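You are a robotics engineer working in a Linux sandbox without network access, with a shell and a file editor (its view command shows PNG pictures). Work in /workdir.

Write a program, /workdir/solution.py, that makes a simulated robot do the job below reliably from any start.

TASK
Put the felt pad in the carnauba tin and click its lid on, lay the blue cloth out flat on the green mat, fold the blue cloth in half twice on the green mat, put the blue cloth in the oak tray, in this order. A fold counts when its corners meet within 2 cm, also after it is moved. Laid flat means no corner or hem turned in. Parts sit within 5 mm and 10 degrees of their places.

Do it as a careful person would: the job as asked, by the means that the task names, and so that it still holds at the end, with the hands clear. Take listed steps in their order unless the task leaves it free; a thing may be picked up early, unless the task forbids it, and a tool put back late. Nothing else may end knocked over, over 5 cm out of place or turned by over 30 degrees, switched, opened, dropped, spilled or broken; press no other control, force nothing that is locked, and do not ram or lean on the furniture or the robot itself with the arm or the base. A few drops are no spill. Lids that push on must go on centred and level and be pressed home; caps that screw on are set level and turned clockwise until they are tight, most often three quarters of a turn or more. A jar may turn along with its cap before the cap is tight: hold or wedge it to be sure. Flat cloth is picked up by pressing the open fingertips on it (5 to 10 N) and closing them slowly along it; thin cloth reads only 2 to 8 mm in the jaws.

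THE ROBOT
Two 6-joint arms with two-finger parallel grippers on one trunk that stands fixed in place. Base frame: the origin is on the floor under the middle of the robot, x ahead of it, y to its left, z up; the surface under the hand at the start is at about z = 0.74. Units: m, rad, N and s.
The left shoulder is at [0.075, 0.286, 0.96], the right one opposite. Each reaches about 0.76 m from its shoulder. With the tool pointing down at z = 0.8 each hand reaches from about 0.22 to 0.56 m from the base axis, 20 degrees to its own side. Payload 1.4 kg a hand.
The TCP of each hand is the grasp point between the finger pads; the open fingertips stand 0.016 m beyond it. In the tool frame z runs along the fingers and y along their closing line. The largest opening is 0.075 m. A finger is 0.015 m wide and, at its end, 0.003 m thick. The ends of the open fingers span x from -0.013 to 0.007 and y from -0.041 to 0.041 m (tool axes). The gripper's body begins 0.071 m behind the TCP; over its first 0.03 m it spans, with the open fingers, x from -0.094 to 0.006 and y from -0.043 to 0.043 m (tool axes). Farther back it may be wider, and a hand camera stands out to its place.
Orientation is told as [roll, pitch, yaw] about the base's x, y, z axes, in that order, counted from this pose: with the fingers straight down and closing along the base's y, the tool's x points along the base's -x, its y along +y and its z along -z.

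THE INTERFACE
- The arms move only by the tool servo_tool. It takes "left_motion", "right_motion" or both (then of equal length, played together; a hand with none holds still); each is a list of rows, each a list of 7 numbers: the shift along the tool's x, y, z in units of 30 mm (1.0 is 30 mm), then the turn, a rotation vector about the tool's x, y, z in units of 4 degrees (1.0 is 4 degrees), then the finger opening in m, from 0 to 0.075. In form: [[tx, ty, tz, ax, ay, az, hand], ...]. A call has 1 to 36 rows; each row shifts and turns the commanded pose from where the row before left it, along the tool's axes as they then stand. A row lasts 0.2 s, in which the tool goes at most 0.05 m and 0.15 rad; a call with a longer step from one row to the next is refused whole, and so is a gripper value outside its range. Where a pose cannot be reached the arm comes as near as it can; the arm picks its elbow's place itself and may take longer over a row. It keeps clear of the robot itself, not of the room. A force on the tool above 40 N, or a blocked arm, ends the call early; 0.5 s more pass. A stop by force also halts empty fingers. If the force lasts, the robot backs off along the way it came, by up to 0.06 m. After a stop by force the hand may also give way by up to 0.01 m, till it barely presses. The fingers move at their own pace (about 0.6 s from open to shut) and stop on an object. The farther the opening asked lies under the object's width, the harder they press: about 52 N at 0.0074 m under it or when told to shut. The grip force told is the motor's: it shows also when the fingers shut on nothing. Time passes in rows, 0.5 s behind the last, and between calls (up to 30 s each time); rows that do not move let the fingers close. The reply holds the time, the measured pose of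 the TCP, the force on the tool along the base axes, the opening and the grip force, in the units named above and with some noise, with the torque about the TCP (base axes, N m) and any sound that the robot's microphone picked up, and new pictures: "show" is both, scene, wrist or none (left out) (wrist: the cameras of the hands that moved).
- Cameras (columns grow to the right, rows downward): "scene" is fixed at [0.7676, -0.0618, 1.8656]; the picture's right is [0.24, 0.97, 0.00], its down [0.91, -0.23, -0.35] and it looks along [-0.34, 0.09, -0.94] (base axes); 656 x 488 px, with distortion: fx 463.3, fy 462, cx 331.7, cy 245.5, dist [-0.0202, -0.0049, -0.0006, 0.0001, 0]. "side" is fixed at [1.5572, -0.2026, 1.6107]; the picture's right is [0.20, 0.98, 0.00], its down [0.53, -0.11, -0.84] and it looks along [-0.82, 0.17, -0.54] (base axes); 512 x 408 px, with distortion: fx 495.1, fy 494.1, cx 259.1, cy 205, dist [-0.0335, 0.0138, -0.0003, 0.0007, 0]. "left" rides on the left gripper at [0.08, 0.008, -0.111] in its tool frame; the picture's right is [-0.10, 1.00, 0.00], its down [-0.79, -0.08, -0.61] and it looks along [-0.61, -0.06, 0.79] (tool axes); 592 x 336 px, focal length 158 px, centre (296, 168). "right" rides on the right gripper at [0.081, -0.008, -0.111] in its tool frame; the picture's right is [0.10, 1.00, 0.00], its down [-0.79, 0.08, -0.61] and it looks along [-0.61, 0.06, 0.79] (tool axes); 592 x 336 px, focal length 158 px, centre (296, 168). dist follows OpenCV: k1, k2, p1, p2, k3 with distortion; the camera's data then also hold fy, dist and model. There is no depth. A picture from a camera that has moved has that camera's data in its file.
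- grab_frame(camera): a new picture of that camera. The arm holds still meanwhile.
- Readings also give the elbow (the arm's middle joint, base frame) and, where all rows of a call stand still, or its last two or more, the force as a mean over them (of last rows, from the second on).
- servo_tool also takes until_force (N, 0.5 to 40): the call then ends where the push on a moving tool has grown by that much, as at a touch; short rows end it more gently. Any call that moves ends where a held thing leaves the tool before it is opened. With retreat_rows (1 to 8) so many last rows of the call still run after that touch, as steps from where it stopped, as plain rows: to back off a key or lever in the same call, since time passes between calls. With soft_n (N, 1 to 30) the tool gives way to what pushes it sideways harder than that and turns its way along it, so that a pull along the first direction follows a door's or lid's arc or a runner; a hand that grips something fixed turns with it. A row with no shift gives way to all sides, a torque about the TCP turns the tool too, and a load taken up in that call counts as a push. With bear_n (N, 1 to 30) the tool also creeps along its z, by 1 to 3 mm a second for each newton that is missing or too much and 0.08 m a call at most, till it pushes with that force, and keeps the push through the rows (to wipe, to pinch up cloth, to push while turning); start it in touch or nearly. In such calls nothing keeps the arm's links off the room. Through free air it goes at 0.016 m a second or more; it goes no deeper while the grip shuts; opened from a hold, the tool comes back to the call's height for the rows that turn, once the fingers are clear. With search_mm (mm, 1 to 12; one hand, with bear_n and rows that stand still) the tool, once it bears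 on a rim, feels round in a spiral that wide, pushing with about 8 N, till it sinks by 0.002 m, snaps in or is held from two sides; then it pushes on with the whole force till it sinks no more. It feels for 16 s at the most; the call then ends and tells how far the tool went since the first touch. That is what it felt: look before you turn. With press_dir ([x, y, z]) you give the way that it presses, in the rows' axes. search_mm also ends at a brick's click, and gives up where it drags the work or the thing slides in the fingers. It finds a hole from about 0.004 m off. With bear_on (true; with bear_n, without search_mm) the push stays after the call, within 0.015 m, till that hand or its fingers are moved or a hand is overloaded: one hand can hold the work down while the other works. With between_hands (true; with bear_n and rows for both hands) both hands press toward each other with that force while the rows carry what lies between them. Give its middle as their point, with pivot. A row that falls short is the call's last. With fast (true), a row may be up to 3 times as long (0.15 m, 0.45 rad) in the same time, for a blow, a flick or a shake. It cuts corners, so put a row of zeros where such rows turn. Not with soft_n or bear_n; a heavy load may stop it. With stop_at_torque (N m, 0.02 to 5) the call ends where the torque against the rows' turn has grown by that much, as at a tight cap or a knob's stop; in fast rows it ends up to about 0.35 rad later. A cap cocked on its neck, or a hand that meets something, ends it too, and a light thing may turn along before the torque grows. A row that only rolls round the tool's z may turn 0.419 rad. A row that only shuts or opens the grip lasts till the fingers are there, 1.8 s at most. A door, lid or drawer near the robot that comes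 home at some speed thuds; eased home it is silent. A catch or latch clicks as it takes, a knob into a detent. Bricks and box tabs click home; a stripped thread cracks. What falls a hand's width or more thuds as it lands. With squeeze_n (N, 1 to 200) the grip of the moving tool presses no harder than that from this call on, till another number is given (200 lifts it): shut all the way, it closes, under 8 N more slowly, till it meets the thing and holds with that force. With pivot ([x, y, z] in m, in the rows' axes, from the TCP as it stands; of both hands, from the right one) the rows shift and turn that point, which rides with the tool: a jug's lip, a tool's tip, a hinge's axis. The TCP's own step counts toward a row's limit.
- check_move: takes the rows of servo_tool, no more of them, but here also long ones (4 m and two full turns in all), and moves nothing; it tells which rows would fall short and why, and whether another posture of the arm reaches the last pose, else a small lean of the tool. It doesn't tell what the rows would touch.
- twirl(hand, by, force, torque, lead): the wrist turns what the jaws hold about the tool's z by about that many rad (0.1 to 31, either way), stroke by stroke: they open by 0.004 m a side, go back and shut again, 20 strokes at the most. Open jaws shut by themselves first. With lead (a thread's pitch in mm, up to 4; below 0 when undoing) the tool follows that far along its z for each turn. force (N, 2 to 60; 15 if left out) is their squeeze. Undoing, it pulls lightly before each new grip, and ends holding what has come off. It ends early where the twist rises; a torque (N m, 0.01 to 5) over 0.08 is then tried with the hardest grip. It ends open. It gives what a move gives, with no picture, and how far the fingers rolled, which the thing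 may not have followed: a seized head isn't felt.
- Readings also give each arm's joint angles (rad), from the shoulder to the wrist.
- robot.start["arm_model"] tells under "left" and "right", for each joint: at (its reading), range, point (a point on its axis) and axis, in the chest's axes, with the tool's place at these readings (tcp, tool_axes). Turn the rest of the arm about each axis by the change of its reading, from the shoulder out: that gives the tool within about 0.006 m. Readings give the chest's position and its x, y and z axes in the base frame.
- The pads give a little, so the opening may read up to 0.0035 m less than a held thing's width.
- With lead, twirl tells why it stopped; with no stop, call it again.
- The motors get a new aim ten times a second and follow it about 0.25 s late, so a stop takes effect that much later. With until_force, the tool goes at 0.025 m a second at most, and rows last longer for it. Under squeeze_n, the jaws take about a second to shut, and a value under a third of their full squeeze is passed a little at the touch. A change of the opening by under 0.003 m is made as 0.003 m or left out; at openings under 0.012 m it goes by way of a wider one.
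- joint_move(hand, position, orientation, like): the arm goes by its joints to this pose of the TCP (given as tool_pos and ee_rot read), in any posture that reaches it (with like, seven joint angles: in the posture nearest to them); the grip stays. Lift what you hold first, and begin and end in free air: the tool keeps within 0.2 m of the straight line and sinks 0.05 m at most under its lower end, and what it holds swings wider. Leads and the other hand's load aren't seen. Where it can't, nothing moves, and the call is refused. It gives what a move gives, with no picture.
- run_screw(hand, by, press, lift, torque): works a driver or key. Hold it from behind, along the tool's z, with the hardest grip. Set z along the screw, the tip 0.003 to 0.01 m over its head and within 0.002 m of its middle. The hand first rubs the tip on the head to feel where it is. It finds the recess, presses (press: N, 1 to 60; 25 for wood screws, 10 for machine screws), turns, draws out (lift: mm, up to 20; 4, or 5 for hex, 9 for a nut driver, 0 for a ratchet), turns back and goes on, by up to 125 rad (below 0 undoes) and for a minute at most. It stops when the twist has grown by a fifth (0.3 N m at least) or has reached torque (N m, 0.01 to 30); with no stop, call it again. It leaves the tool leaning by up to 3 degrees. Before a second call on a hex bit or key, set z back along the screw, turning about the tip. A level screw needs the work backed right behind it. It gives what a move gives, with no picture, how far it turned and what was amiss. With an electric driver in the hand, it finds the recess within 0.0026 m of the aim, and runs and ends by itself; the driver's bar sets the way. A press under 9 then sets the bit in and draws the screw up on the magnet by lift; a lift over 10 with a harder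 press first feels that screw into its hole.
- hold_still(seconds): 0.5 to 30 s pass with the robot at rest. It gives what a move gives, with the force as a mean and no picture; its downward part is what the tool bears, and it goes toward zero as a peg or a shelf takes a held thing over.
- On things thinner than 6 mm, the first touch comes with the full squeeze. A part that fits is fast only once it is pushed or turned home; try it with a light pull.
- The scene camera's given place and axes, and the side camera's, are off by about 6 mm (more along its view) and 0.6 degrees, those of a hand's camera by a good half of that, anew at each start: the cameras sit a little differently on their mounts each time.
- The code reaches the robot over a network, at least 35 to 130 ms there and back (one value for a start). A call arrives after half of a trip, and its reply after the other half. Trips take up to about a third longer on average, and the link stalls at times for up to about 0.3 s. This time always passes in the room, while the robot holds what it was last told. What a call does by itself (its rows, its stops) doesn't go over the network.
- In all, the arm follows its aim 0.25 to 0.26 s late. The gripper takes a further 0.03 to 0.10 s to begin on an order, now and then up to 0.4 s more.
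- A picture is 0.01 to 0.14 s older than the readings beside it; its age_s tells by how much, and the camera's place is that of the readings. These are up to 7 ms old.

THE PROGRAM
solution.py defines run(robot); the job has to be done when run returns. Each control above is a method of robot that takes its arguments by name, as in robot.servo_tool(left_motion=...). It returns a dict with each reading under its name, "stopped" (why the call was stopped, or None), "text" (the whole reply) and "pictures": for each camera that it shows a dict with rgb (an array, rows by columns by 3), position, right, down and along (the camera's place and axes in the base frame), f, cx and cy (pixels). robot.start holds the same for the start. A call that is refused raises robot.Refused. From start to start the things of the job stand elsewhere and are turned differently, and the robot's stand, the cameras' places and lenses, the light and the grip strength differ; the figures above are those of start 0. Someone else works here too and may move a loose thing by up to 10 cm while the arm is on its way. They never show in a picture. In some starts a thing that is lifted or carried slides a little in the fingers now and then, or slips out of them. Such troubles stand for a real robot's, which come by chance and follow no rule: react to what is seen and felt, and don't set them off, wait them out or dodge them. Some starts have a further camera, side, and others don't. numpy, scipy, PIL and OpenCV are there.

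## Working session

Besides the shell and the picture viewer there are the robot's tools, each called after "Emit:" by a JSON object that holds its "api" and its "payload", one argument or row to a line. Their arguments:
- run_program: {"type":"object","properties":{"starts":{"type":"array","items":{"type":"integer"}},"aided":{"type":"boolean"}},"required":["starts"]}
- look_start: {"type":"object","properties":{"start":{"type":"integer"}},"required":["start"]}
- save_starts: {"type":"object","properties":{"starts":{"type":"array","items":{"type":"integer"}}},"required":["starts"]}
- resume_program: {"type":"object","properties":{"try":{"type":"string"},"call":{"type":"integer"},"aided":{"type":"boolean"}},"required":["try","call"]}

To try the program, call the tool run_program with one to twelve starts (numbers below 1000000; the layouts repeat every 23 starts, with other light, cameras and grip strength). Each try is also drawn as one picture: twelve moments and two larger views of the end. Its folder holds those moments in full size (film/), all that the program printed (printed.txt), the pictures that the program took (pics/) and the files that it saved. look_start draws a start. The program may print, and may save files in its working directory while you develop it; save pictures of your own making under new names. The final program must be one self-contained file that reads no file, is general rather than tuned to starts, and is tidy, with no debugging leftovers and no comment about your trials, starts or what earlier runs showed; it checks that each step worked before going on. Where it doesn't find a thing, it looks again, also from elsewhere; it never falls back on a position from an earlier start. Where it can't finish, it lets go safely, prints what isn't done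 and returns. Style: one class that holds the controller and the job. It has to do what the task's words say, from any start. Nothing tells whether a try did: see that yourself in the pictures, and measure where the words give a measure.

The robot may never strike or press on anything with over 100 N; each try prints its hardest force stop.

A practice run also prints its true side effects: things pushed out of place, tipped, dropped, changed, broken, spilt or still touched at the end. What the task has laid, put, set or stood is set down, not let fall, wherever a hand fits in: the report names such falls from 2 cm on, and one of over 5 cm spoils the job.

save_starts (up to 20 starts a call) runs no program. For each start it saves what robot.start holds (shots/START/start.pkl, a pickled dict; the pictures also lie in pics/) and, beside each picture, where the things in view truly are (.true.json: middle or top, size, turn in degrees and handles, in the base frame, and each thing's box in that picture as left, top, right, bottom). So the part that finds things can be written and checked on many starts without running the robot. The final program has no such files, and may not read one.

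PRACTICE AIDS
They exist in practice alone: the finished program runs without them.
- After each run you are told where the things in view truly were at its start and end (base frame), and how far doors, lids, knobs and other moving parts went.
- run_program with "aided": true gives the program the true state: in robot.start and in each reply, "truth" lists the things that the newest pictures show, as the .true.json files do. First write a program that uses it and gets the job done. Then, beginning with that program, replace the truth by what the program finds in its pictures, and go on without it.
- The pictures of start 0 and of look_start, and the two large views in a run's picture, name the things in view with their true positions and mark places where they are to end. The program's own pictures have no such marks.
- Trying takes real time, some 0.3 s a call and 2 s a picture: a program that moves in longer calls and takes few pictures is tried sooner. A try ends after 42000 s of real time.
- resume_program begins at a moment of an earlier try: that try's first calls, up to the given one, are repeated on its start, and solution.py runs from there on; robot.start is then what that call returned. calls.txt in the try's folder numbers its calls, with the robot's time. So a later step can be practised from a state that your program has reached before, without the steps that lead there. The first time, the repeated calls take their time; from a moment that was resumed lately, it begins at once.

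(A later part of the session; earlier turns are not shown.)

View /workdir/view/m.png

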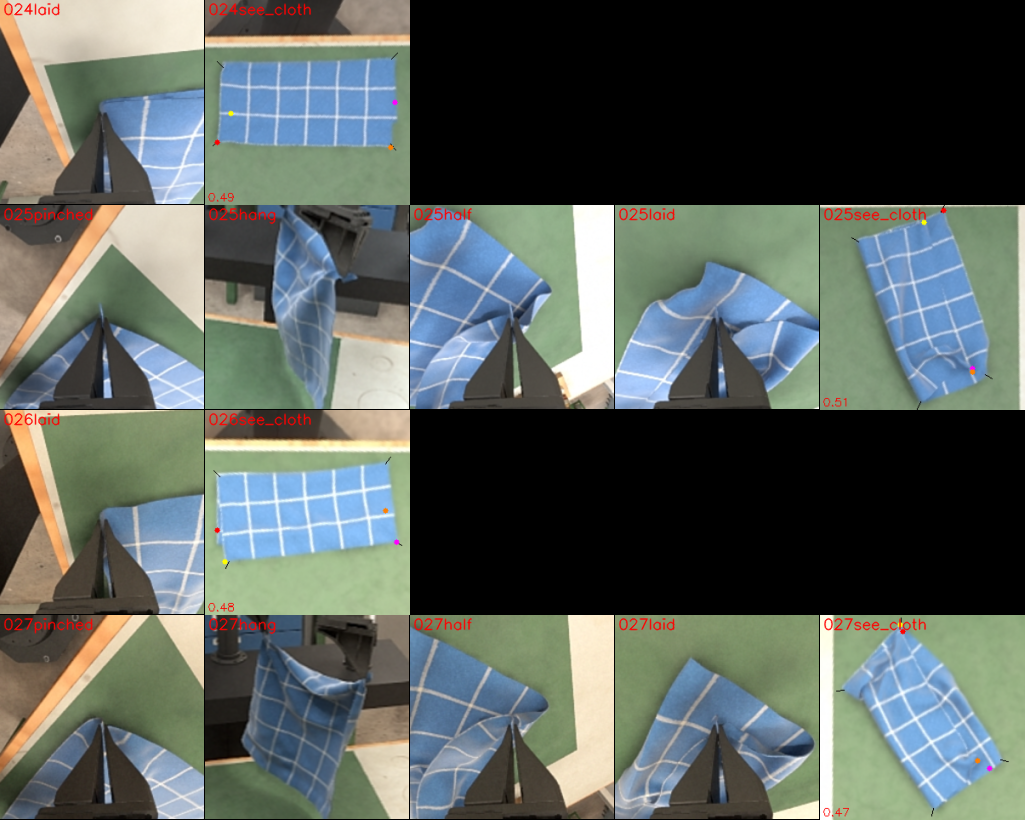

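```bash
cd /workdir && ls && wc -l src/*.py && cat src/10_head.py src/20_geom.py
```

```text
__pycache__
build.sh
dev
job.py
pics
runs
shots
solution.py
src
start0
view
   52 src/10_head.py
  193 src/20_geom.py
  153 src/30_vision.py
   68 src/42_cloth_vision.py
  234 src/50_ctrl.py
   23 src/60_tray.py
  151 src/70_cloth.py
    3 src/90_tail.py
  877 total
"""Packs a waxing kit away: pad into the tin, lid on, cloth laid flat, folded twice, into the tray.

The mat's edges tie the scene camera and both arms into one frame, in which all places are told.
A pose is a 4 x 4 matrix with the tool's axes and the point between the fingertips.
"""
from collections import namedtuple
from contextlib import suppress
from itertools import permutations

import cv2
import numpy as np
from scipy import ndimage
from scipy.interpolate import interp1d
from scipy.optimize import least_squares
from scipy.spatial.transform import Rotation

# The things of the job (m).
TABLE = 0.74
MAT = 0.44
CLOTH = 0.325
TRAY_FLOOR, TRAY_TOP = TABLE + 0.008, TABLE + 0.032
TRAY_OUTER, TRAY_INNER, TRAY_LEDGE = 0.114, 0.104, 0.198  # from the middle of its well
PAD_RADIUS, PAD_HEIGHT = 0.019, 0.019
TIN_RADIUS, TIN_HEIGHT = 0.026, 0.042
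LID_RADIUS, LID_HEIGHT = 0.0283, 0.023

# The robot.
SIDE = {"left": 1, "right": -1}
OTHER = {"left": "right", "right": "left"}
OPEN, PINCH = 0.075, 0.038
INSET = 0.02  # from a corner of the cloth to the pinch
ROW_TIME, ROW_SHIFT, ROW_TURN, MOST_ROWS = 0.2, 0.03, np.radians(4), 36
UPPER_ARM, FOREARM, WRIST, ELBOW_SET = 0.264, 0.2522, 0.074, 0.2405
TIP_BEYOND_TCP = 0.016
TIP_FROM_WRIST = np.array([0.0441, 0.0, 0.1664 + TIP_BEYOND_TCP])
HAND_CAMERA = np.array([0.081, 0.0, -0.128])
OPEN_TIPS = np.array([[0.0058, -0.0395, 0.0], [0.0058, 0.0395, 0.0]])  # as the hand's camera sees them
JOINTS_LOW = np.array([-1.4, -1.2, 0.75, -1.45, 0.2, -1.95])
JOINTS_HIGH = np.array([1.4, 1.9, 2.9, 1.47, 2.95, 1.95])
JOINT_STIFFNESS = np.array([80.0, 80.0, 80.0, 10.0, 10.0, 10.0])  # N m / rad
FINGERS_DOWN = np.diag([-1.0, 1.0, -1.0])
UP = np.array([0.0, 0.0, 1.0])

# How an arm differs from its readings: joint offsets (6), sag (4), shift and turn of its
# mount (6), shift and turn of its camera (6). What is usual, and the spread about that.
USUAL_ERRORS = np.r_[0, 0.004, 0.009, 0, 0, 0, 0.001, 0, 0.0073, 0.002, 0, 0, 0, 0, -0.018, 0, np.zeros(6)]
ERROR_SPREAD = np.r_[0.006, 0.008, 0.008, 0.06, 0.02, 0.04, 0.0003, 0.0005, 0.001, 0.0015,
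                     0.025, 0.02, 0.005, 0.003, 0.004, 0.01, 0.0025, 0.0025, 0.004, 0.006, 0.006, 0.006]

Tip = namedtuple("Tip", "place angle inward")


# ---------------------------------------------------------------- geometry

def turn(axis, angle):
    """Rotation about the x, y or z axis."""
    i, j = {"x": (1, 2), "y": (2, 0), "z": (0, 1)}[axis]
    matrix = np.eye(3)
    matrix[i, i] = matrix[j, j] = np.cos(angle)
    matrix[j, i], matrix[i, j] = np.sin(angle), -np.sin(angle)
    return matrix


def pose_of(point, axes):
    pose = np.eye(4)
    pose[:3, :3], pose[:3, 3] = axes, point
    return pose


def nudge(values):
    """The pose made by a shift and a rotation vector."""
    return pose_of(values[:3], cv2.Rodrigues(np.array(values[3:6], float))[0])


def placed(pose, point):
    return pose_of(point, pose[:3, :3])


def shifted(pose, shift):
    return placed(pose, pose[:3, 3] + shift)


def raised(poses, height):
    return {hand: shifted(pose, height * UP) for hand, pose in poses.items()}


def yaw_of(pose):
    """The heading of a tool, counted as if it were swung upright."""
    axes = pose[:3, :3] @ FINGERS_DOWN
    return np.arctan2(axes[1, 0] - axes[0, 1], axes[0, 0] + axes[1, 1])


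def carried(pose, points):
    return np.asarray(points) @ pose[:3, :3].T + pose[:3, 3]


def turn_between(first, second):
    return Rotation.from_matrix(first[:3, :3].T @ second[:3, :3]).as_rotvec()


def blend(first, second, part):
    axes = first[:3, :3] @ cv2.Rodrigues(turn_between(first, second) * part)[0]
    return pose_of(first[:3, 3] * (1 - part) + second[:3, 3] * part, axes)


def at_height(points, height):
    points = np.asarray(points, float)[..., :2]
    return np.concatenate([points, np.full(points.shape[:-1] + (1,), height)], axis=-1)


def length(vectors):
    return np.linalg.norm(vectors, axis=-1)


def unit(vectors):
    return vectors / (length(vectors)[..., None] + 1e-12)


def heading(angle):
    return np.stack([np.cos(angle), np.sin(angle)], axis=-1)


def bearing(vector):
    return np.arctan2(vector[..., 1], vector[..., 0])


def wrapped(angle, period=2 * np.pi):
    return (angle + period / 2) % period - period / 2


def from_frame(frame, points):
    """Points told in a frame (x, y, yaw) on the table, as places on the table."""
    return np.asarray(points) @ turn("z", frame[2])[:2, :2].T + frame[:2]


def into_frame(frame, points):
    return (np.asarray(points)[..., :2] - frame[:2]) @ turn("z", frame[2])[:2, :2]


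def rectangle(frame, size):
    """Corners in the order near right, far right, far left, near left (at yaw 0)."""
    return from_frame(frame, np.array([[-1, -1], [1, -1], [1, 1], [-1, 1]]) * np.asarray(size) / 2)


def sides_of(corners):
    return zip(corners, np.roll(corners, -1, axis=0))


def aside(first, second, points):
    """How far points lie to the left of the line from first to second."""
    return (points - first) @ heading(bearing(second - first) + np.pi / 2)


# ---------------------------------------------------------------- arms

def shoulder(hand):
    return np.array([0.06, 0.3 * SIDE[hand], 0.96])


def arm_pose(hand, joints):
    side = SIDE[hand]
    slopes = np.array([joints[1], joints[1] + joints[2] - ELBOW_SET, joints[1:4].sum()])
    links = np.array([UPPER_ARM, FOREARM, WRIST])
    swing = turn("z", -side * joints[0])
    wrist = swing @ [0.02 + links @ np.sin(slopes), 0, links @ np.cos(slopes)]
    axes = (swing @ turn("y", slopes[2] - np.pi) @ turn("x", side * (joints[4] - np.pi / 2))
            @ turn("z", side * joints[5]) @ FINGERS_DOWN)
    return pose_of(shoulder(hand) + wrist + axes @ TIP_FROM_WRIST, axes)


def arm_joints(hand, pose):
    side = SIDE[hand]
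    wrist = carried(pose, -TIP_FROM_WRIST) - shoulder(hand)
    swing = bearing(wrist)
    axes = turn("z", -swing) @ pose[:3, :3] @ FINGERS_DOWN
    lean = -np.arctan2(axes[0, 2], axes[2, 2])
    tilt = -np.arcsin(np.clip(axes[1, 2], -1, 1))
    roll = np.arctan2(axes[1, 0], axes[1, 1])
    out = length(wrist[:2]) - 0.02 - WRIST * np.sin(lean)
    up = wrist[2] + WRIST * np.cos(lean)
    cosine = (out ** 2 + up ** 2 - UPPER_ARM ** 2 - FOREARM ** 2) / (2 * UPPER_ARM * FOREARM)
    bend = np.arccos(np.clip(cosine, -1, 1))
    lift = np.arctan2(out, up) - np.arctan2(FOREARM * np.sin(bend), UPPER_ARM + FOREARM * np.cos(bend))
    elbow = bend + ELBOW_SET
    return np.array([-side * swing, lift, elbow, np.pi - lean - lift - elbow,
                     np.pi / 2 + side * tilt, side * roll])


def reaches(hand, pose):
    joints = arm_joints(hand, pose)
    return bool((joints > JOINTS_LOW).all() and (joints < JOINTS_HIGH).all())


def has_room(pose):
    """Whether a hand and its camera keep clear of the bench and of the robot's chest."""
    (x, y, z), camera = pose[:3, 3], carried(pose, HAND_CAMERA)
    off_chest = z > 0.9 or min(abs(y), abs(camera[1])) > 0.48 or (x > 0.235 and camera[0] > 0.183)
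    return off_chest and camera[2] > TABLE + 0.03


def true_pose(hand, joints, errors):
    """Where the hand is when its joints read so."""
    wrist_load = 1.3 * np.sin(joints[1:4].sum())
    elbow_load = wrist_load + 5 * np.sin(joints[1] + joints[2] - ELBOW_SET)
    shoulder_load = elbow_load + 8 * np.sin(joints[1])
    sag = [0, errors[6] * shoulder_load, errors[7] * elbow_load,
           errors[8] * wrist_load + errors[9] * np.tanh(10 * wrist_load), 0, 0]
    pose = shifted(arm_pose(hand, joints + errors[:6] + sag), -shoulder(hand))
    return shifted(nudge(errors[10:16]) @ pose, shoulder(hand))


def pushing(hand, pose, force):
    """The aim at which the soft joints bear on the fingertips with this force, and with no other."""
    joints = arm_joints(hand, pose)
    levers = [(arm_pose(hand, joints + 1e-4 * step) - arm_pose(hand, joints))[:3, 3] / 1e-4 for step in np.eye(6)]
    return arm_pose(hand, joints + np.array(levers) @ force / JOINT_STIFFNESS)


def row_between(first, second, opening):
    """The row of servo_tool that leads from one pose to the next."""
    tcp = [0, 0, -TIP_BEYOND_TCP]
    shift = (carried(second, tcp) - carried(first, tcp)) @ first[:3, :3]
    return np.r_[shift / ROW_SHIFT, turn_between(first, second) / ROW_TURN, np.clip(opening, 0, OPEN)].tolist()


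def calmed(track):
    """A track of (pose, opening) averaged over one swing of the hanging cloth, so that it sets off none."""
    track = track[:1] + track + track[-1:] * 2
    points = ndimage.uniform_filter1d([pose[:3, 3] for pose, _ in track], 5, axis=0, mode="nearest")
    return [(placed(pose, point), opening) for (pose, opening), point in zip(track, points)]


def outward(hand, point):
    return bearing(np.asarray(point)[:2] - shoulder(hand)[:2])


def leaning(point, yaw, lean):
    """Fingertips level with each other, leaning from straight down toward the heading yaw."""
    return pose_of(point, turn("z", yaw) @ turn("y", -lean) @ FINGERS_DOWN)


def tilted(pose, toward, angle):
    return pose_of(pose[:3, 3], turn("z", toward) @ turn("y", -angle) @ turn("z", -toward) @ pose[:3, :3])
```

```bash
cd /workdir && cat src/30_vision.py src/42_cloth_vision.py
```

```text
# ---------------------------------------------------------------- pictures

def camera_pose(picture):
    axes = np.array([picture["right"], picture["down"], picture["along"]]).T
    return pose_of(picture["position"], Rotation.from_matrix(axes).as_matrix())


def distorted(view, flat):
    k1, k2, p1, p2, k3 = view["dist"]
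    x, y = flat[..., 0], flat[..., 1]
    r2 = x * x + y * y
    scale = 1 + r2 * (k1 + r2 * (k2 + r2 * k3))
    return np.stack([x * scale + 2 * p1 * x * y + p2 * (r2 + 2 * x * x),
                     y * scale + 2 * p2 * x * y + p1 * (r2 + 2 * y * y)], axis=-1)


def project(view, points):
    local = carried(np.linalg.inv(view["pose"]), points)
    flat = local[..., :2] / np.maximum(local[..., 2:], 1e-3)
    return (distorted(view, flat) if view["dist"].any() else flat) * view["focal"] + view["centre"]


def sight_lines(view, pixels):
    """Rays through the pixels, in the camera's axes."""
    seen = (np.asarray(pixels, float) - view["centre"]) / view["focal"]
    flat = seen.copy()
    for _ in range(4 if view["dist"].any() else 0):
        flat += seen - distorted(view, flat)
    return at_height(flat, 1.0)


def on_plane(view, pixels, height):
    rays = sight_lines(view, pixels) @ view["pose"][:3, :3].T
    origin = view["pose"][:3, 3]
    return (origin + rays * (height - origin[2]) / np.minimum(rays[..., 2:], -1e-3))[..., :2]


def sample(image, pixels):
    """The image at a 2-D array of pixel places; NaN outside of it."""
    return cv2.remap(image.astype(np.float32), pixels.astype(np.float32), None, cv2.INTER_LINEAR,
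                     borderMode=cv2.BORDER_CONSTANT, borderValue=(np.nan,) * 4)


def grid(middle, reach, step):
    """A square of places on the table; its rows run with x, its columns with y."""
    line = np.arange(-reach, reach + step / 2, step)
    return np.stack(np.meshgrid(line, line, indexing="ij"), axis=-1) + np.asarray(middle)[:2]


def pixel_grid(view):
    return np.moveaxis(np.indices(view["rgb"].shape[:2])[::-1], 0, -1)


def chroma(rgb):
    """Logarithms of red and of blue against green."""
    logs = np.log(cv2.GaussianBlur(rgb, (0, 0), 0.7) + 6)
    return logs[..., ::2] - logs[..., 1:2]


def disc(radius):
    return cv2.getStructuringElement(cv2.MORPH_ELLIPSE, (2 * int(radius) + 1,) * 2)


def morph(mask, operation, radius):
    return cv2.morphologyEx(mask.astype(np.uint8), operation, disc(radius)) > 0


def largest_patch(mask):
    labels, count = ndimage.label(mask)
    return labels == 1 + np.bincount(labels.ravel())[1:].argmax() if count else mask


def outlines(mask):
    found = cv2.findContours(mask.astype(np.uint8), cv2.RETR_EXTERNAL, cv2.CHAIN_APPROX_NONE)[0]
    return [line[:, 0].astype(float) for line in sorted(found, key=len, reverse=True)]


def over_bench(view):
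    places = on_plane(view, pixel_grid(view), TABLE)
    return (abs(places[..., 0] - 0.52) < 0.36) & (abs(places[..., 1] + 0.08) < 0.55)


def mat_tint(view, mat):
    """The mat's colour in this camera, found as what is greener than the bench; None if unseen."""
    colours, light, bench = chroma(view["rgb"]), view["rgb"].min(axis=2), over_bench(view)
    if bench.sum() < 2000:
        return None
    white = np.median(colours[bench & (light >= np.percentile(light[bench], 85))], axis=0)
    green = bench & (colours < white - 0.05).all(axis=2) & (light > 40)
    if mat is not None:
        green &= abs(into_frame(mat, on_plane(view, pixel_grid(view), TABLE))).max(axis=2) < MAT / 2
    return np.median(colours[green], axis=0) if green.sum() > 2500 else None


def mat_edge(view):
    """Pixels, to a fraction, where the mat borders on the bare bench."""
    green = (length(view["colour"]) < 0.09) & over_bench(view) & (view["grey"] > 40)
    steps = np.arange(-4, 4.01, 0.25)
    found = [np.empty((0, 2))]
    for line in outlines(morph(green, cv2.MORPH_OPEN, 2)):
        if len(line) < 60:
            break
        normal = unit(np.roll(line, -4, axis=0) - np.roll(line, 4, axis=0))[:, ::-1] * [-1, 1]
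        across = line[:, None] + steps[:, None] * normal[:, None]
        grey, beyond = sample(view["grey"], across), sample(view["colour"], across)[:, -3]
        dark, bright = grey[:, :5].mean(axis=1), grey[:, -6:].mean(axis=1)
        good = (bright > 1.2 * dark) & (beyond > 0.03).all(axis=1) & np.isfinite(grey).all(axis=1)
        rise = (grey[good] - dark[good, None]) / (bright - dark)[good, None]
        offset = steps[-1] + 0.125 - 0.25 * np.clip(2 * rise - 0.5, 0, 1).sum(axis=1)
        found.append(line[good] + offset[:, None] * normal[good])
    found = np.concatenate(found)
    return found[::max(1, len(found) // 70)]


def off_mat_edge(pose, rays, mat):
    """By what angle each ray of a camera passes the nearest edge of the mat."""
    corners = carried(np.linalg.inv(pose), at_height(rectangle(mat, MAT), TABLE))
    normals = np.cross(corners, np.roll(corners, -1, axis=0))
    misses = rays @ (normals / length(normals[:, :2])[:, None]).T
    return misses[np.arange(len(rays)), abs(misses).argmin(axis=1)]


def find_mat(view):
    """The mat's frame; None unless enough of its edge shows."""
    edge = on_plane(view, mat_edge(view), TABLE)
    if len(edge) < 40:
        return None
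    bounds = np.percentile(edge, [4, 96], axis=0)

    def misfit(frame):
        return abs(into_frame(frame, edge)).max(axis=1) - MAT / 2

    fits = [least_squares(misfit, [*middle, yaw], loss="cauchy", f_scale=0.004)
            for middle in (bounds[0] + MAT / 2, bounds[1] - MAT / 2) for yaw in (-0.4, 0, 0.4)]
    best = min(fits, key=lambda fit: fit.cost)
    return np.r_[best.x[:2], wrapped(best.x[2], np.pi / 2)] if np.median(abs(best.fun)) < 0.006 else None


def gripper_shape(views, expected):
    """The open gripper's pixels in its own camera, and those of its two fingertips."""
    grey = np.percentile([view["grey"] for view in views], 70, axis=0)
    tips = []
    for column, row in expected.astype(int):
        patch = cv2.resize(grey[row - 16:row + 25, column - 20:column + 21], None, fx=4, fy=4,
                           interpolation=cv2.INTER_CUBIC)
        dark, bright = np.percentile(patch[-20:], 10), np.median(patch[:50])
        rows, columns = np.nonzero(largest_patch(patch < (dark + bright) / 2))
        end = np.array([columns[rows < rows.min() + 6].mean() + 0.5, rows.min()])
        tips.append(end / 4 - 0.5 + [column - 20, row - 16])
    body = largest_patch(morph(grey < 0.6 * dark + 0.4 * bright, cv2.MORPH_OPEN, 1))
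    return morph(ndimage.binary_fill_holes(body), cv2.MORPH_DILATE, 4), np.array(tips)


# ---------------------------------------------------------------- the cloth in pictures

def blue_on(view, places, height=TABLE + 0.003):
    return sample(view["blue"], project(view, at_height(places, height))) > 0.28


def cloth_outline(view, mat):
    """Places 2 mm apart round the cloth, anticlockwise; None if it does not show."""
    places = grid(mat[:2] + [0.0, 0.05], 0.6, 0.002)
    blue = blue_on(view, places) & (into_frame(mat, places)[..., 0] > -MAT / 2 - 0.05)
    mask = largest_patch(morph(morph(blue, cv2.MORPH_OPEN, 1), cv2.MORPH_CLOSE, 5))
    if mask.sum() < 1000:
        return None
    line = ndimage.gaussian_filter1d(outlines(mask)[0], 1.5, axis=0, mode="wrap")
    line = places[0, 0] + 0.002 * line[:, ::-1]
    along = np.cumsum(length(line - np.roll(line, 1, axis=0)))
    steps = np.arange(0, along[-1], 0.002)
    return np.stack([np.interp(steps, along, part, period=along[-1]) for part in line.T], axis=-1)


def spread_of(outline):
    """The share of the cloth's area that its outline covers."""
    return cv2.contourArea(outline.astype(np.float32)) / CLOTH ** 2


def tips_of(outline):
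    """Where the outline juts out: place, inner angle and the way inward."""
    ahead = unit(np.roll(outline, -20, axis=0) - np.roll(outline, -4, axis=0))
    behind = unit(np.roll(outline, 20, axis=0) - np.roll(outline, 4, axis=0))
    angles = (bearing(behind) - bearing(ahead)) % (2 * np.pi)
    chords = length(np.roll(outline, -14, axis=0) - np.roll(outline, 14, axis=0))
    sharpest = (chords == ndimage.minimum_filter1d(chords, 21, mode="wrap")) & (angles < 2.6)
    return [Tip(outline[index], angles[index], heading(bearing(ahead[index]) + angles[index] / 2))
            for index in np.flatnonzero(sharpest)]


def four_corners(outline):
    """Corners of the four straight sides that fit the outline, and how far it strays from them."""
    box = cv2.boxPoints(cv2.minAreaRect(outline.astype(np.float32) * 1000)) / 1000
    corners = box[np.argsort(bearing(box - box.mean(axis=0)))].astype(float)
    for _ in range(3):
        gaps = abs(np.array([aside(first, second, outline) for first, second in sides_of(corners)]))
        lines = []
        for side in range(4):
            points = outline[gaps.argmin(axis=0) == side].astype(np.float32) * 1000
            if len(points) < 10:
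                return corners, CLOTH
            dx, dy, x, y = cv2.fitLine(points, cv2.DIST_L1, 0, 0.01, 0.01).ravel()
            lines.append([dy, -dx, (dx * y - dy * x) / 1000])
        crossings = np.cross(np.roll(lines, 1, axis=0), lines)
        if abs(crossings[:, 2]).min() < 0.5:
            return corners, CLOTH
        corners = (crossings[:, :2] / crossings[:, 2:]).astype(float)
    return corners, max(gaps.min(axis=0).max(), 0.7 * length(outline[:, None] - corners).min(axis=0).max())


def halving_line(corners, first):
    """The middles of two opposite sides, starting with the side after this corner, as a tip for each hand."""
    corners = np.roll(corners, -first, axis=0)
    right, left = sorted([corners[:2].mean(axis=0), corners[2:].mean(axis=0)], key=lambda place: place[1])
    return {"left": Tip(left, np.pi, unit(right - left)), "right": Tip(right, np.pi, unit(left - right))}


def laying(drop):
    """Distances from the end, and heights, at which to lay down cloth that hangs so far, and draw it taut."""
    return (drop + 0.07, drop + 0.04), (drop + 0.045, drop - 0.015), (0.1, 0.04), (0.0, 0.005)
```

```bash
cd /workdir && cat src/50_ctrl.py src/60_tray.py
```

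```text
# ---------------------------------------------------------------- controller and job

class Job:
    """Drives both arms and does the job. A step that cannot be finished raises RuntimeError."""

    def __init__(self, robot):
        self.robot = robot
        self.note(robot.start)
        self.aim = dict(self.read)
        self.mount = {}
        self.opening = {hand: OPEN for hand in SIDE}
        self.errors = {hand: USUAL_ERRORS.copy() for hand in SIDE}
        self.scene_error = np.zeros(6)
        self.tint = {}
        self.gripper = {}
        self.mat = None
        self.tray = None

    # ------------------------------------------------------------ moving

    def note(self, reply):
        self.reading, self.read = reply, {}
        for hand in SIDE:
            axes = Rotation.from_euler("xyz", reply[hand + "_ee_rot"]).as_matrix() @ FINGERS_DOWN
            self.read[hand] = pose_of(reply[hand + "_tool_pos"] + TIP_BEYOND_TCP * axes[:, 2], axes)

    def corrected(self, hand, read):
        return true_pose(hand, arm_joints(hand, read), self.errors[hand])

    def as_read(self, hand, pose):
        """What the arm reads when the hand is truly at this pose."""
        read = pose
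        for _ in range(3):
            joints = arm_joints(hand, read)
            read = arm_pose(hand, joints) @ np.linalg.inv(true_pose(hand, joints, self.errors[hand])) @ pose
        return read

    def pose(self, hand):
        return self.corrected(hand, self.read[hand])

    def aimed(self, hand):
        return self.corrected(hand, self.aim[hand])

    def tip(self, hand):
        return self.pose(hand)[:3, 3]

    def width(self, hand):
        return self.reading[hand + "_gripper_width"]

    def can_reach(self, hand, pose):
        return has_room(pose) and reaches(hand, self.as_read(hand, pose))

    def reaching(self, hand, point, lean=0.1, yaw=None, level=True):
        """A pose at the point that leans as near to the given angle as the arm allows; None if there is none."""
        yaw = outward(hand, point) if yaw is None else yaw
        toward = yaw if level else outward(hand, point)
        for angle in sorted(0.04 * np.arange(-12, 43), key=abs):
            pose = tilted(leaning(point, yaw, lean), toward, angle)
            if self.can_reach(hand, pose):
                return pose
        return None

    def nearest_to(self, hand, point, lean, yaw):
        """The pose in reach that comes nearest to a point and a yaw."""
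        inward = unit(at_height([0.4, 0.3 * SIDE[hand]], point[2]) - point)
        for place in point + np.outer(np.arange(0, 0.3, 0.01), inward):
            allowed = outward(hand, place) + np.array([-1.7, 1.7])
            pose = self.reaching(hand, place, lean, np.clip(yaw, *allowed), level=False)
            if pose is not None:
                return pose
        raise RuntimeError("a place lies out of reach")

    def play(self, tracks, **options):
        """Sends each hand's list of (pose as read, opening); tells whether it ran to its end."""
        for first in range(0, len(next(iter(tracks.values()))), MOST_ROWS):
            motions = {}
            for hand, track in tracks.items():
                motions[hand + "_motion"] = []
                for pose, opening in track[first:first + MOST_ROWS]:
                    motions[hand + "_motion"].append(row_between(self.aim[hand], pose, opening))
                    self.aim[hand], self.opening[hand] = pose, opening
            self.note(self.robot.servo_tool(**motions, **options))
            if self.reading["stopped"] or "out of reach" in self.reading["text"]:
                for hand in tracks:
                    self.aim_here(hand)
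                return False
        return True

    def aim_here(self, hand):
        """Makes the hand's present pose its aim, which is unknown after a call that ended early."""
        self.aim[hand] = self.read[hand]
        with suppress(self.robot.Refused):
            self.note(self.robot.joint_move(hand=hand, position=self.reading[hand + "_tool_pos"],
                                            orientation=self.reading[hand + "_ee_rot"],
                                            like=self.reading[hand + "_joint angles"]))

    def move(self, ways, speed=0.22, opening=None, rows=1, rest=0, calm=False, **options):
        """Moves hands together, each straight through its list of poses (None: stay).

        The fingers go to the opening over the first stretch; a stretch has at least so many rows.
        """
        tracks = {hand: [] for hand in ways}
        now = {hand: (self.aim[hand], self.opening[hand]) for hand in ways}
        for stretch in zip(*ways.values()):
            goals = {hand: now[hand][0] if pose is None else self.as_read(hand, pose)
                     for hand, pose in zip(ways, stretch)}
            count = int(np.ceil(max(
                max(length(goal[:3, 3] - now[hand][0][:3, 3]) / (speed * ROW_TIME),
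                    length(turn_between(now[hand][0], goal)) / 0.14, rows)
                for hand, goal in goals.items())))
            for hand, goal in goals.items():
                pose, gap = now[hand]
                change = 0 if opening is None else opening - gap
                tracks[hand] += [(blend(pose, goal, row / count), gap + change * row / count)
                                 for row in range(1, count + 1)]
                now[hand] = tracks[hand][-1]
        if calm:
            tracks = {hand: calmed([(self.aim[hand], self.opening[hand])] + track) for hand, track in tracks.items()}
        return self.play({hand: track + track[-1:] * rest for hand, track in tracks.items()}, **options)

    def go(self, hand, *poses, **options):
        return self.move({hand: poses}, **options)

    def settle(self, goals, within=0.0015, tries=3):
        """Works off what friction leaves between free hands and goals near them."""
        for _ in range(tries):
            misses = {hand: goal[:3, 3] - self.tip(hand) for hand, goal in goals.items()}
            misses = {hand: miss for hand, miss in misses.items() if within < length(miss) < 0.03}
            if not misses:
                return
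            self.play({hand: [(shifted(self.aim[hand], 0.85 * miss), self.opening[hand])] * 2
                       for hand, miss in misses.items()})

    def travel(self, goals, height=TABLE + 0.11, **options):
        """Takes hands to their goals, crossing the bench at no less than this height."""
        ways = {}
        for hand, goal in goals.items():
            start = self.aimed(hand)
            joints = np.linspace(arm_joints(hand, start), arm_joints(hand, goal), 4)
            way = [start] + [arm_pose(hand, between) for between in joints[1:-1]] + [goal]
            ways[hand] = [shifted(pose, UP * max(0, height - pose[2, 3])) for pose in way] + [goal]
        return self.move(ways, **options)

    def park(self, *hands):
        """Opens the hands and swings them out to the sides, clear of the scene camera's view."""
        goals = {hand: self.reaching(hand, [0.18, 0.55 * SIDE[hand], 0.98]) for hand in hands or SIDE}
        goals = {hand: goal for hand, goal in goals.items() if length(goal[:3, 3] - self.tip(hand)) > 0.03}
        if goals:
            self.travel(goals, opening=OPEN)

    # ------------------------------------------------------------ looking

    def look(self, camera):
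        picture = self.robot.grab_frame(camera=camera)["pictures"][camera]
        rgb = np.asarray(picture["rgb"], np.float32)
        dist = picture.get("dist")
        view = {"rgb": rgb, "grey": rgb.mean(axis=2), "pose": camera_pose(picture),
                "focal": np.array([picture["f"], picture.get("fy") or picture["f"]]),
                "centre": np.array([picture["cx"], picture["cy"]]),
                "dist": np.zeros(5) if dist is None else np.array(dist, float),
                "blind": self.gripper.get(camera, np.zeros(rgb.shape[:2], bool))}
        if camera in SIDE:
            mount = self.mount.setdefault(camera, np.linalg.inv(self.read[camera]) @ view["pose"])
            self.read[camera] = view["pose"] @ np.linalg.inv(mount)  # a hand may creep on after a call
            view["joints"] = arm_joints(camera, self.read[camera])
            view["pose"] = self.pose(camera) @ mount @ nudge(self.errors[camera][16:])
        else:
            view["pose"] = view["pose"] @ nudge(self.scene_error)
        if self.tint.get(camera) is None:
            self.tint[camera] = mat_tint(view, self.mat)
        tint = self.tint[camera]
        view["colour"] = chroma(rgb) - ((-0.15, -0.22) if tint is None else tint)
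        view["blue"] = view["colour"][..., 1] - view["colour"][..., 0]
        return view

    def calibrate(self):
        """Finds the mat, then fits the scene camera and both arms to its edges."""
        for hand in SIDE:
            self.look(hand)
        self.park()
        for _ in range(3):
            self.tint.clear()
            view = self.look("scene")
            self.mat = find_mat(view)
            if self.mat is not None:
                break
        else:
            raise RuntimeError("the green mat was not found")
        self.fit_scene_camera(view)
        views = {hand: [] for hand in SIDE}
        for ahead, aside, height, twist, lean in ((-0.08, 0.32, 0.15, -0.7, 0.0), (0.1, 0.22, 0.16, -0.3, 0.3),
                                                  (0.0, 0.15, 0.2, 0.8, 0.2), (-0.1, 0.15, 0.16, 0.2, -0.1),
                                                  (-0.1, 0.2, 0.13, -0.1, 0.6)):
            goals = {}
            for hand, side in SIDE.items():
                point = at_height(from_frame(self.mat, [ahead, aside * side]), TABLE + height)
                goals[hand] = self.reaching(hand, point, lean, outward(hand, point) + twist * side, level=False)
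            self.travel(goals, rest=1)
            for hand in SIDE:
                views[hand].append(self.look(hand))
        for hand in SIDE:
            self.fit_arm(hand, views[hand])

    def fit_scene_camera(self, view):
        rays = sight_lines(view, mat_edge(view))
        spread = np.array([0.006, 0.006, 0.012, 0.01, 0.01, 0.01])

        def misfit(error):
            pixels = off_mat_edge(view["pose"] @ nudge(error * spread), rays, self.mat) * view["focal"][0]
            return np.r_[2 * pixels, error]

        self.scene_error = spread * least_squares(misfit, np.zeros(6), loss="soft_l1").x

    def fit_arm(self, hand, views):
        mount = self.mount[hand]
        self.gripper[hand], tips = gripper_shape(views, project({**views[0], "pose": mount}, OPEN_TIPS))
        sightings = [(view["joints"], sight_lines(view, mat_edge(view))) for view in views]

        def misfit(scaled, tolerance):
            errors = USUAL_ERRORS + ERROR_SPREAD * scaled
            camera = mount @ nudge(errors[16:])
            pixels = views[0]["focal"][0] * np.concatenate(
                [off_mat_edge(true_pose(hand, joints, errors) @ camera, rays, self.mat)
                 for joints, rays in sightings])
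            off_tips = project({**views[0], "pose": camera}, OPEN_TIPS) - tips
            return np.r_[scaled, 3 * off_tips.ravel(), 0.6 * tolerance * np.arctan(pixels / tolerance)]

        scaled = np.zeros(len(USUAL_ERRORS))
        for tolerance in (15, 4, 1.5):
            fit = least_squares(misfit, scaled, args=(tolerance,), ftol=1e-3, max_nfev=15)
            scaled = fit.x
        self.errors[hand] = USUAL_ERRORS + ERROR_SPREAD * scaled
        return np.median(abs(fit.fun[len(scaled):])) / 0.6

    # ------------------------------------------------------------ the tray

    def slide_tray(self, shift):
        """Takes the tray by the wall that lies most in line with its middle and slides it over the bench."""
        grips = [(from_frame(self.tray, 0.109 * heading(side) + along * heading(side + np.pi / 2)), side)
                 for side in np.pi * np.array([0.5, 1, 1.5]) for along in np.linspace(-0.07, 0.07, 8)]
        middle = from_frame(self.tray, [0.04, 0])
        for place, side in sorted(grips, key=lambda grip: abs(aside(middle, middle + shift, grip[0]))):
            facing = outward("right", place + shift / 2)
            yaw = facing + wrapped(self.tray[2] + side + np.pi / 2 - facing, np.pi)
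            start, end = (self.reaching("right", at_height(point, TRAY_FLOOR + 0.009), yaw=yaw)
                          for point in (place, place + shift))
            if start is not None and end is not None:
                self.travel({"right": shifted(start, 0.03 * UP)}, opening=0.04)
                self.settle({"right": shifted(start, 0.03 * UP)}, within=0.003)
                self.go("right", start, speed=0.08)
                self.go("right", None, opening=0.0, squeeze_n=200)
                if self.width("right") > 0.004:
                    self.go("right", end, speed=0.06)
                    self.settle({"right": end}, within=0.003, tries=1)
                self.let_go("right")
                return
```

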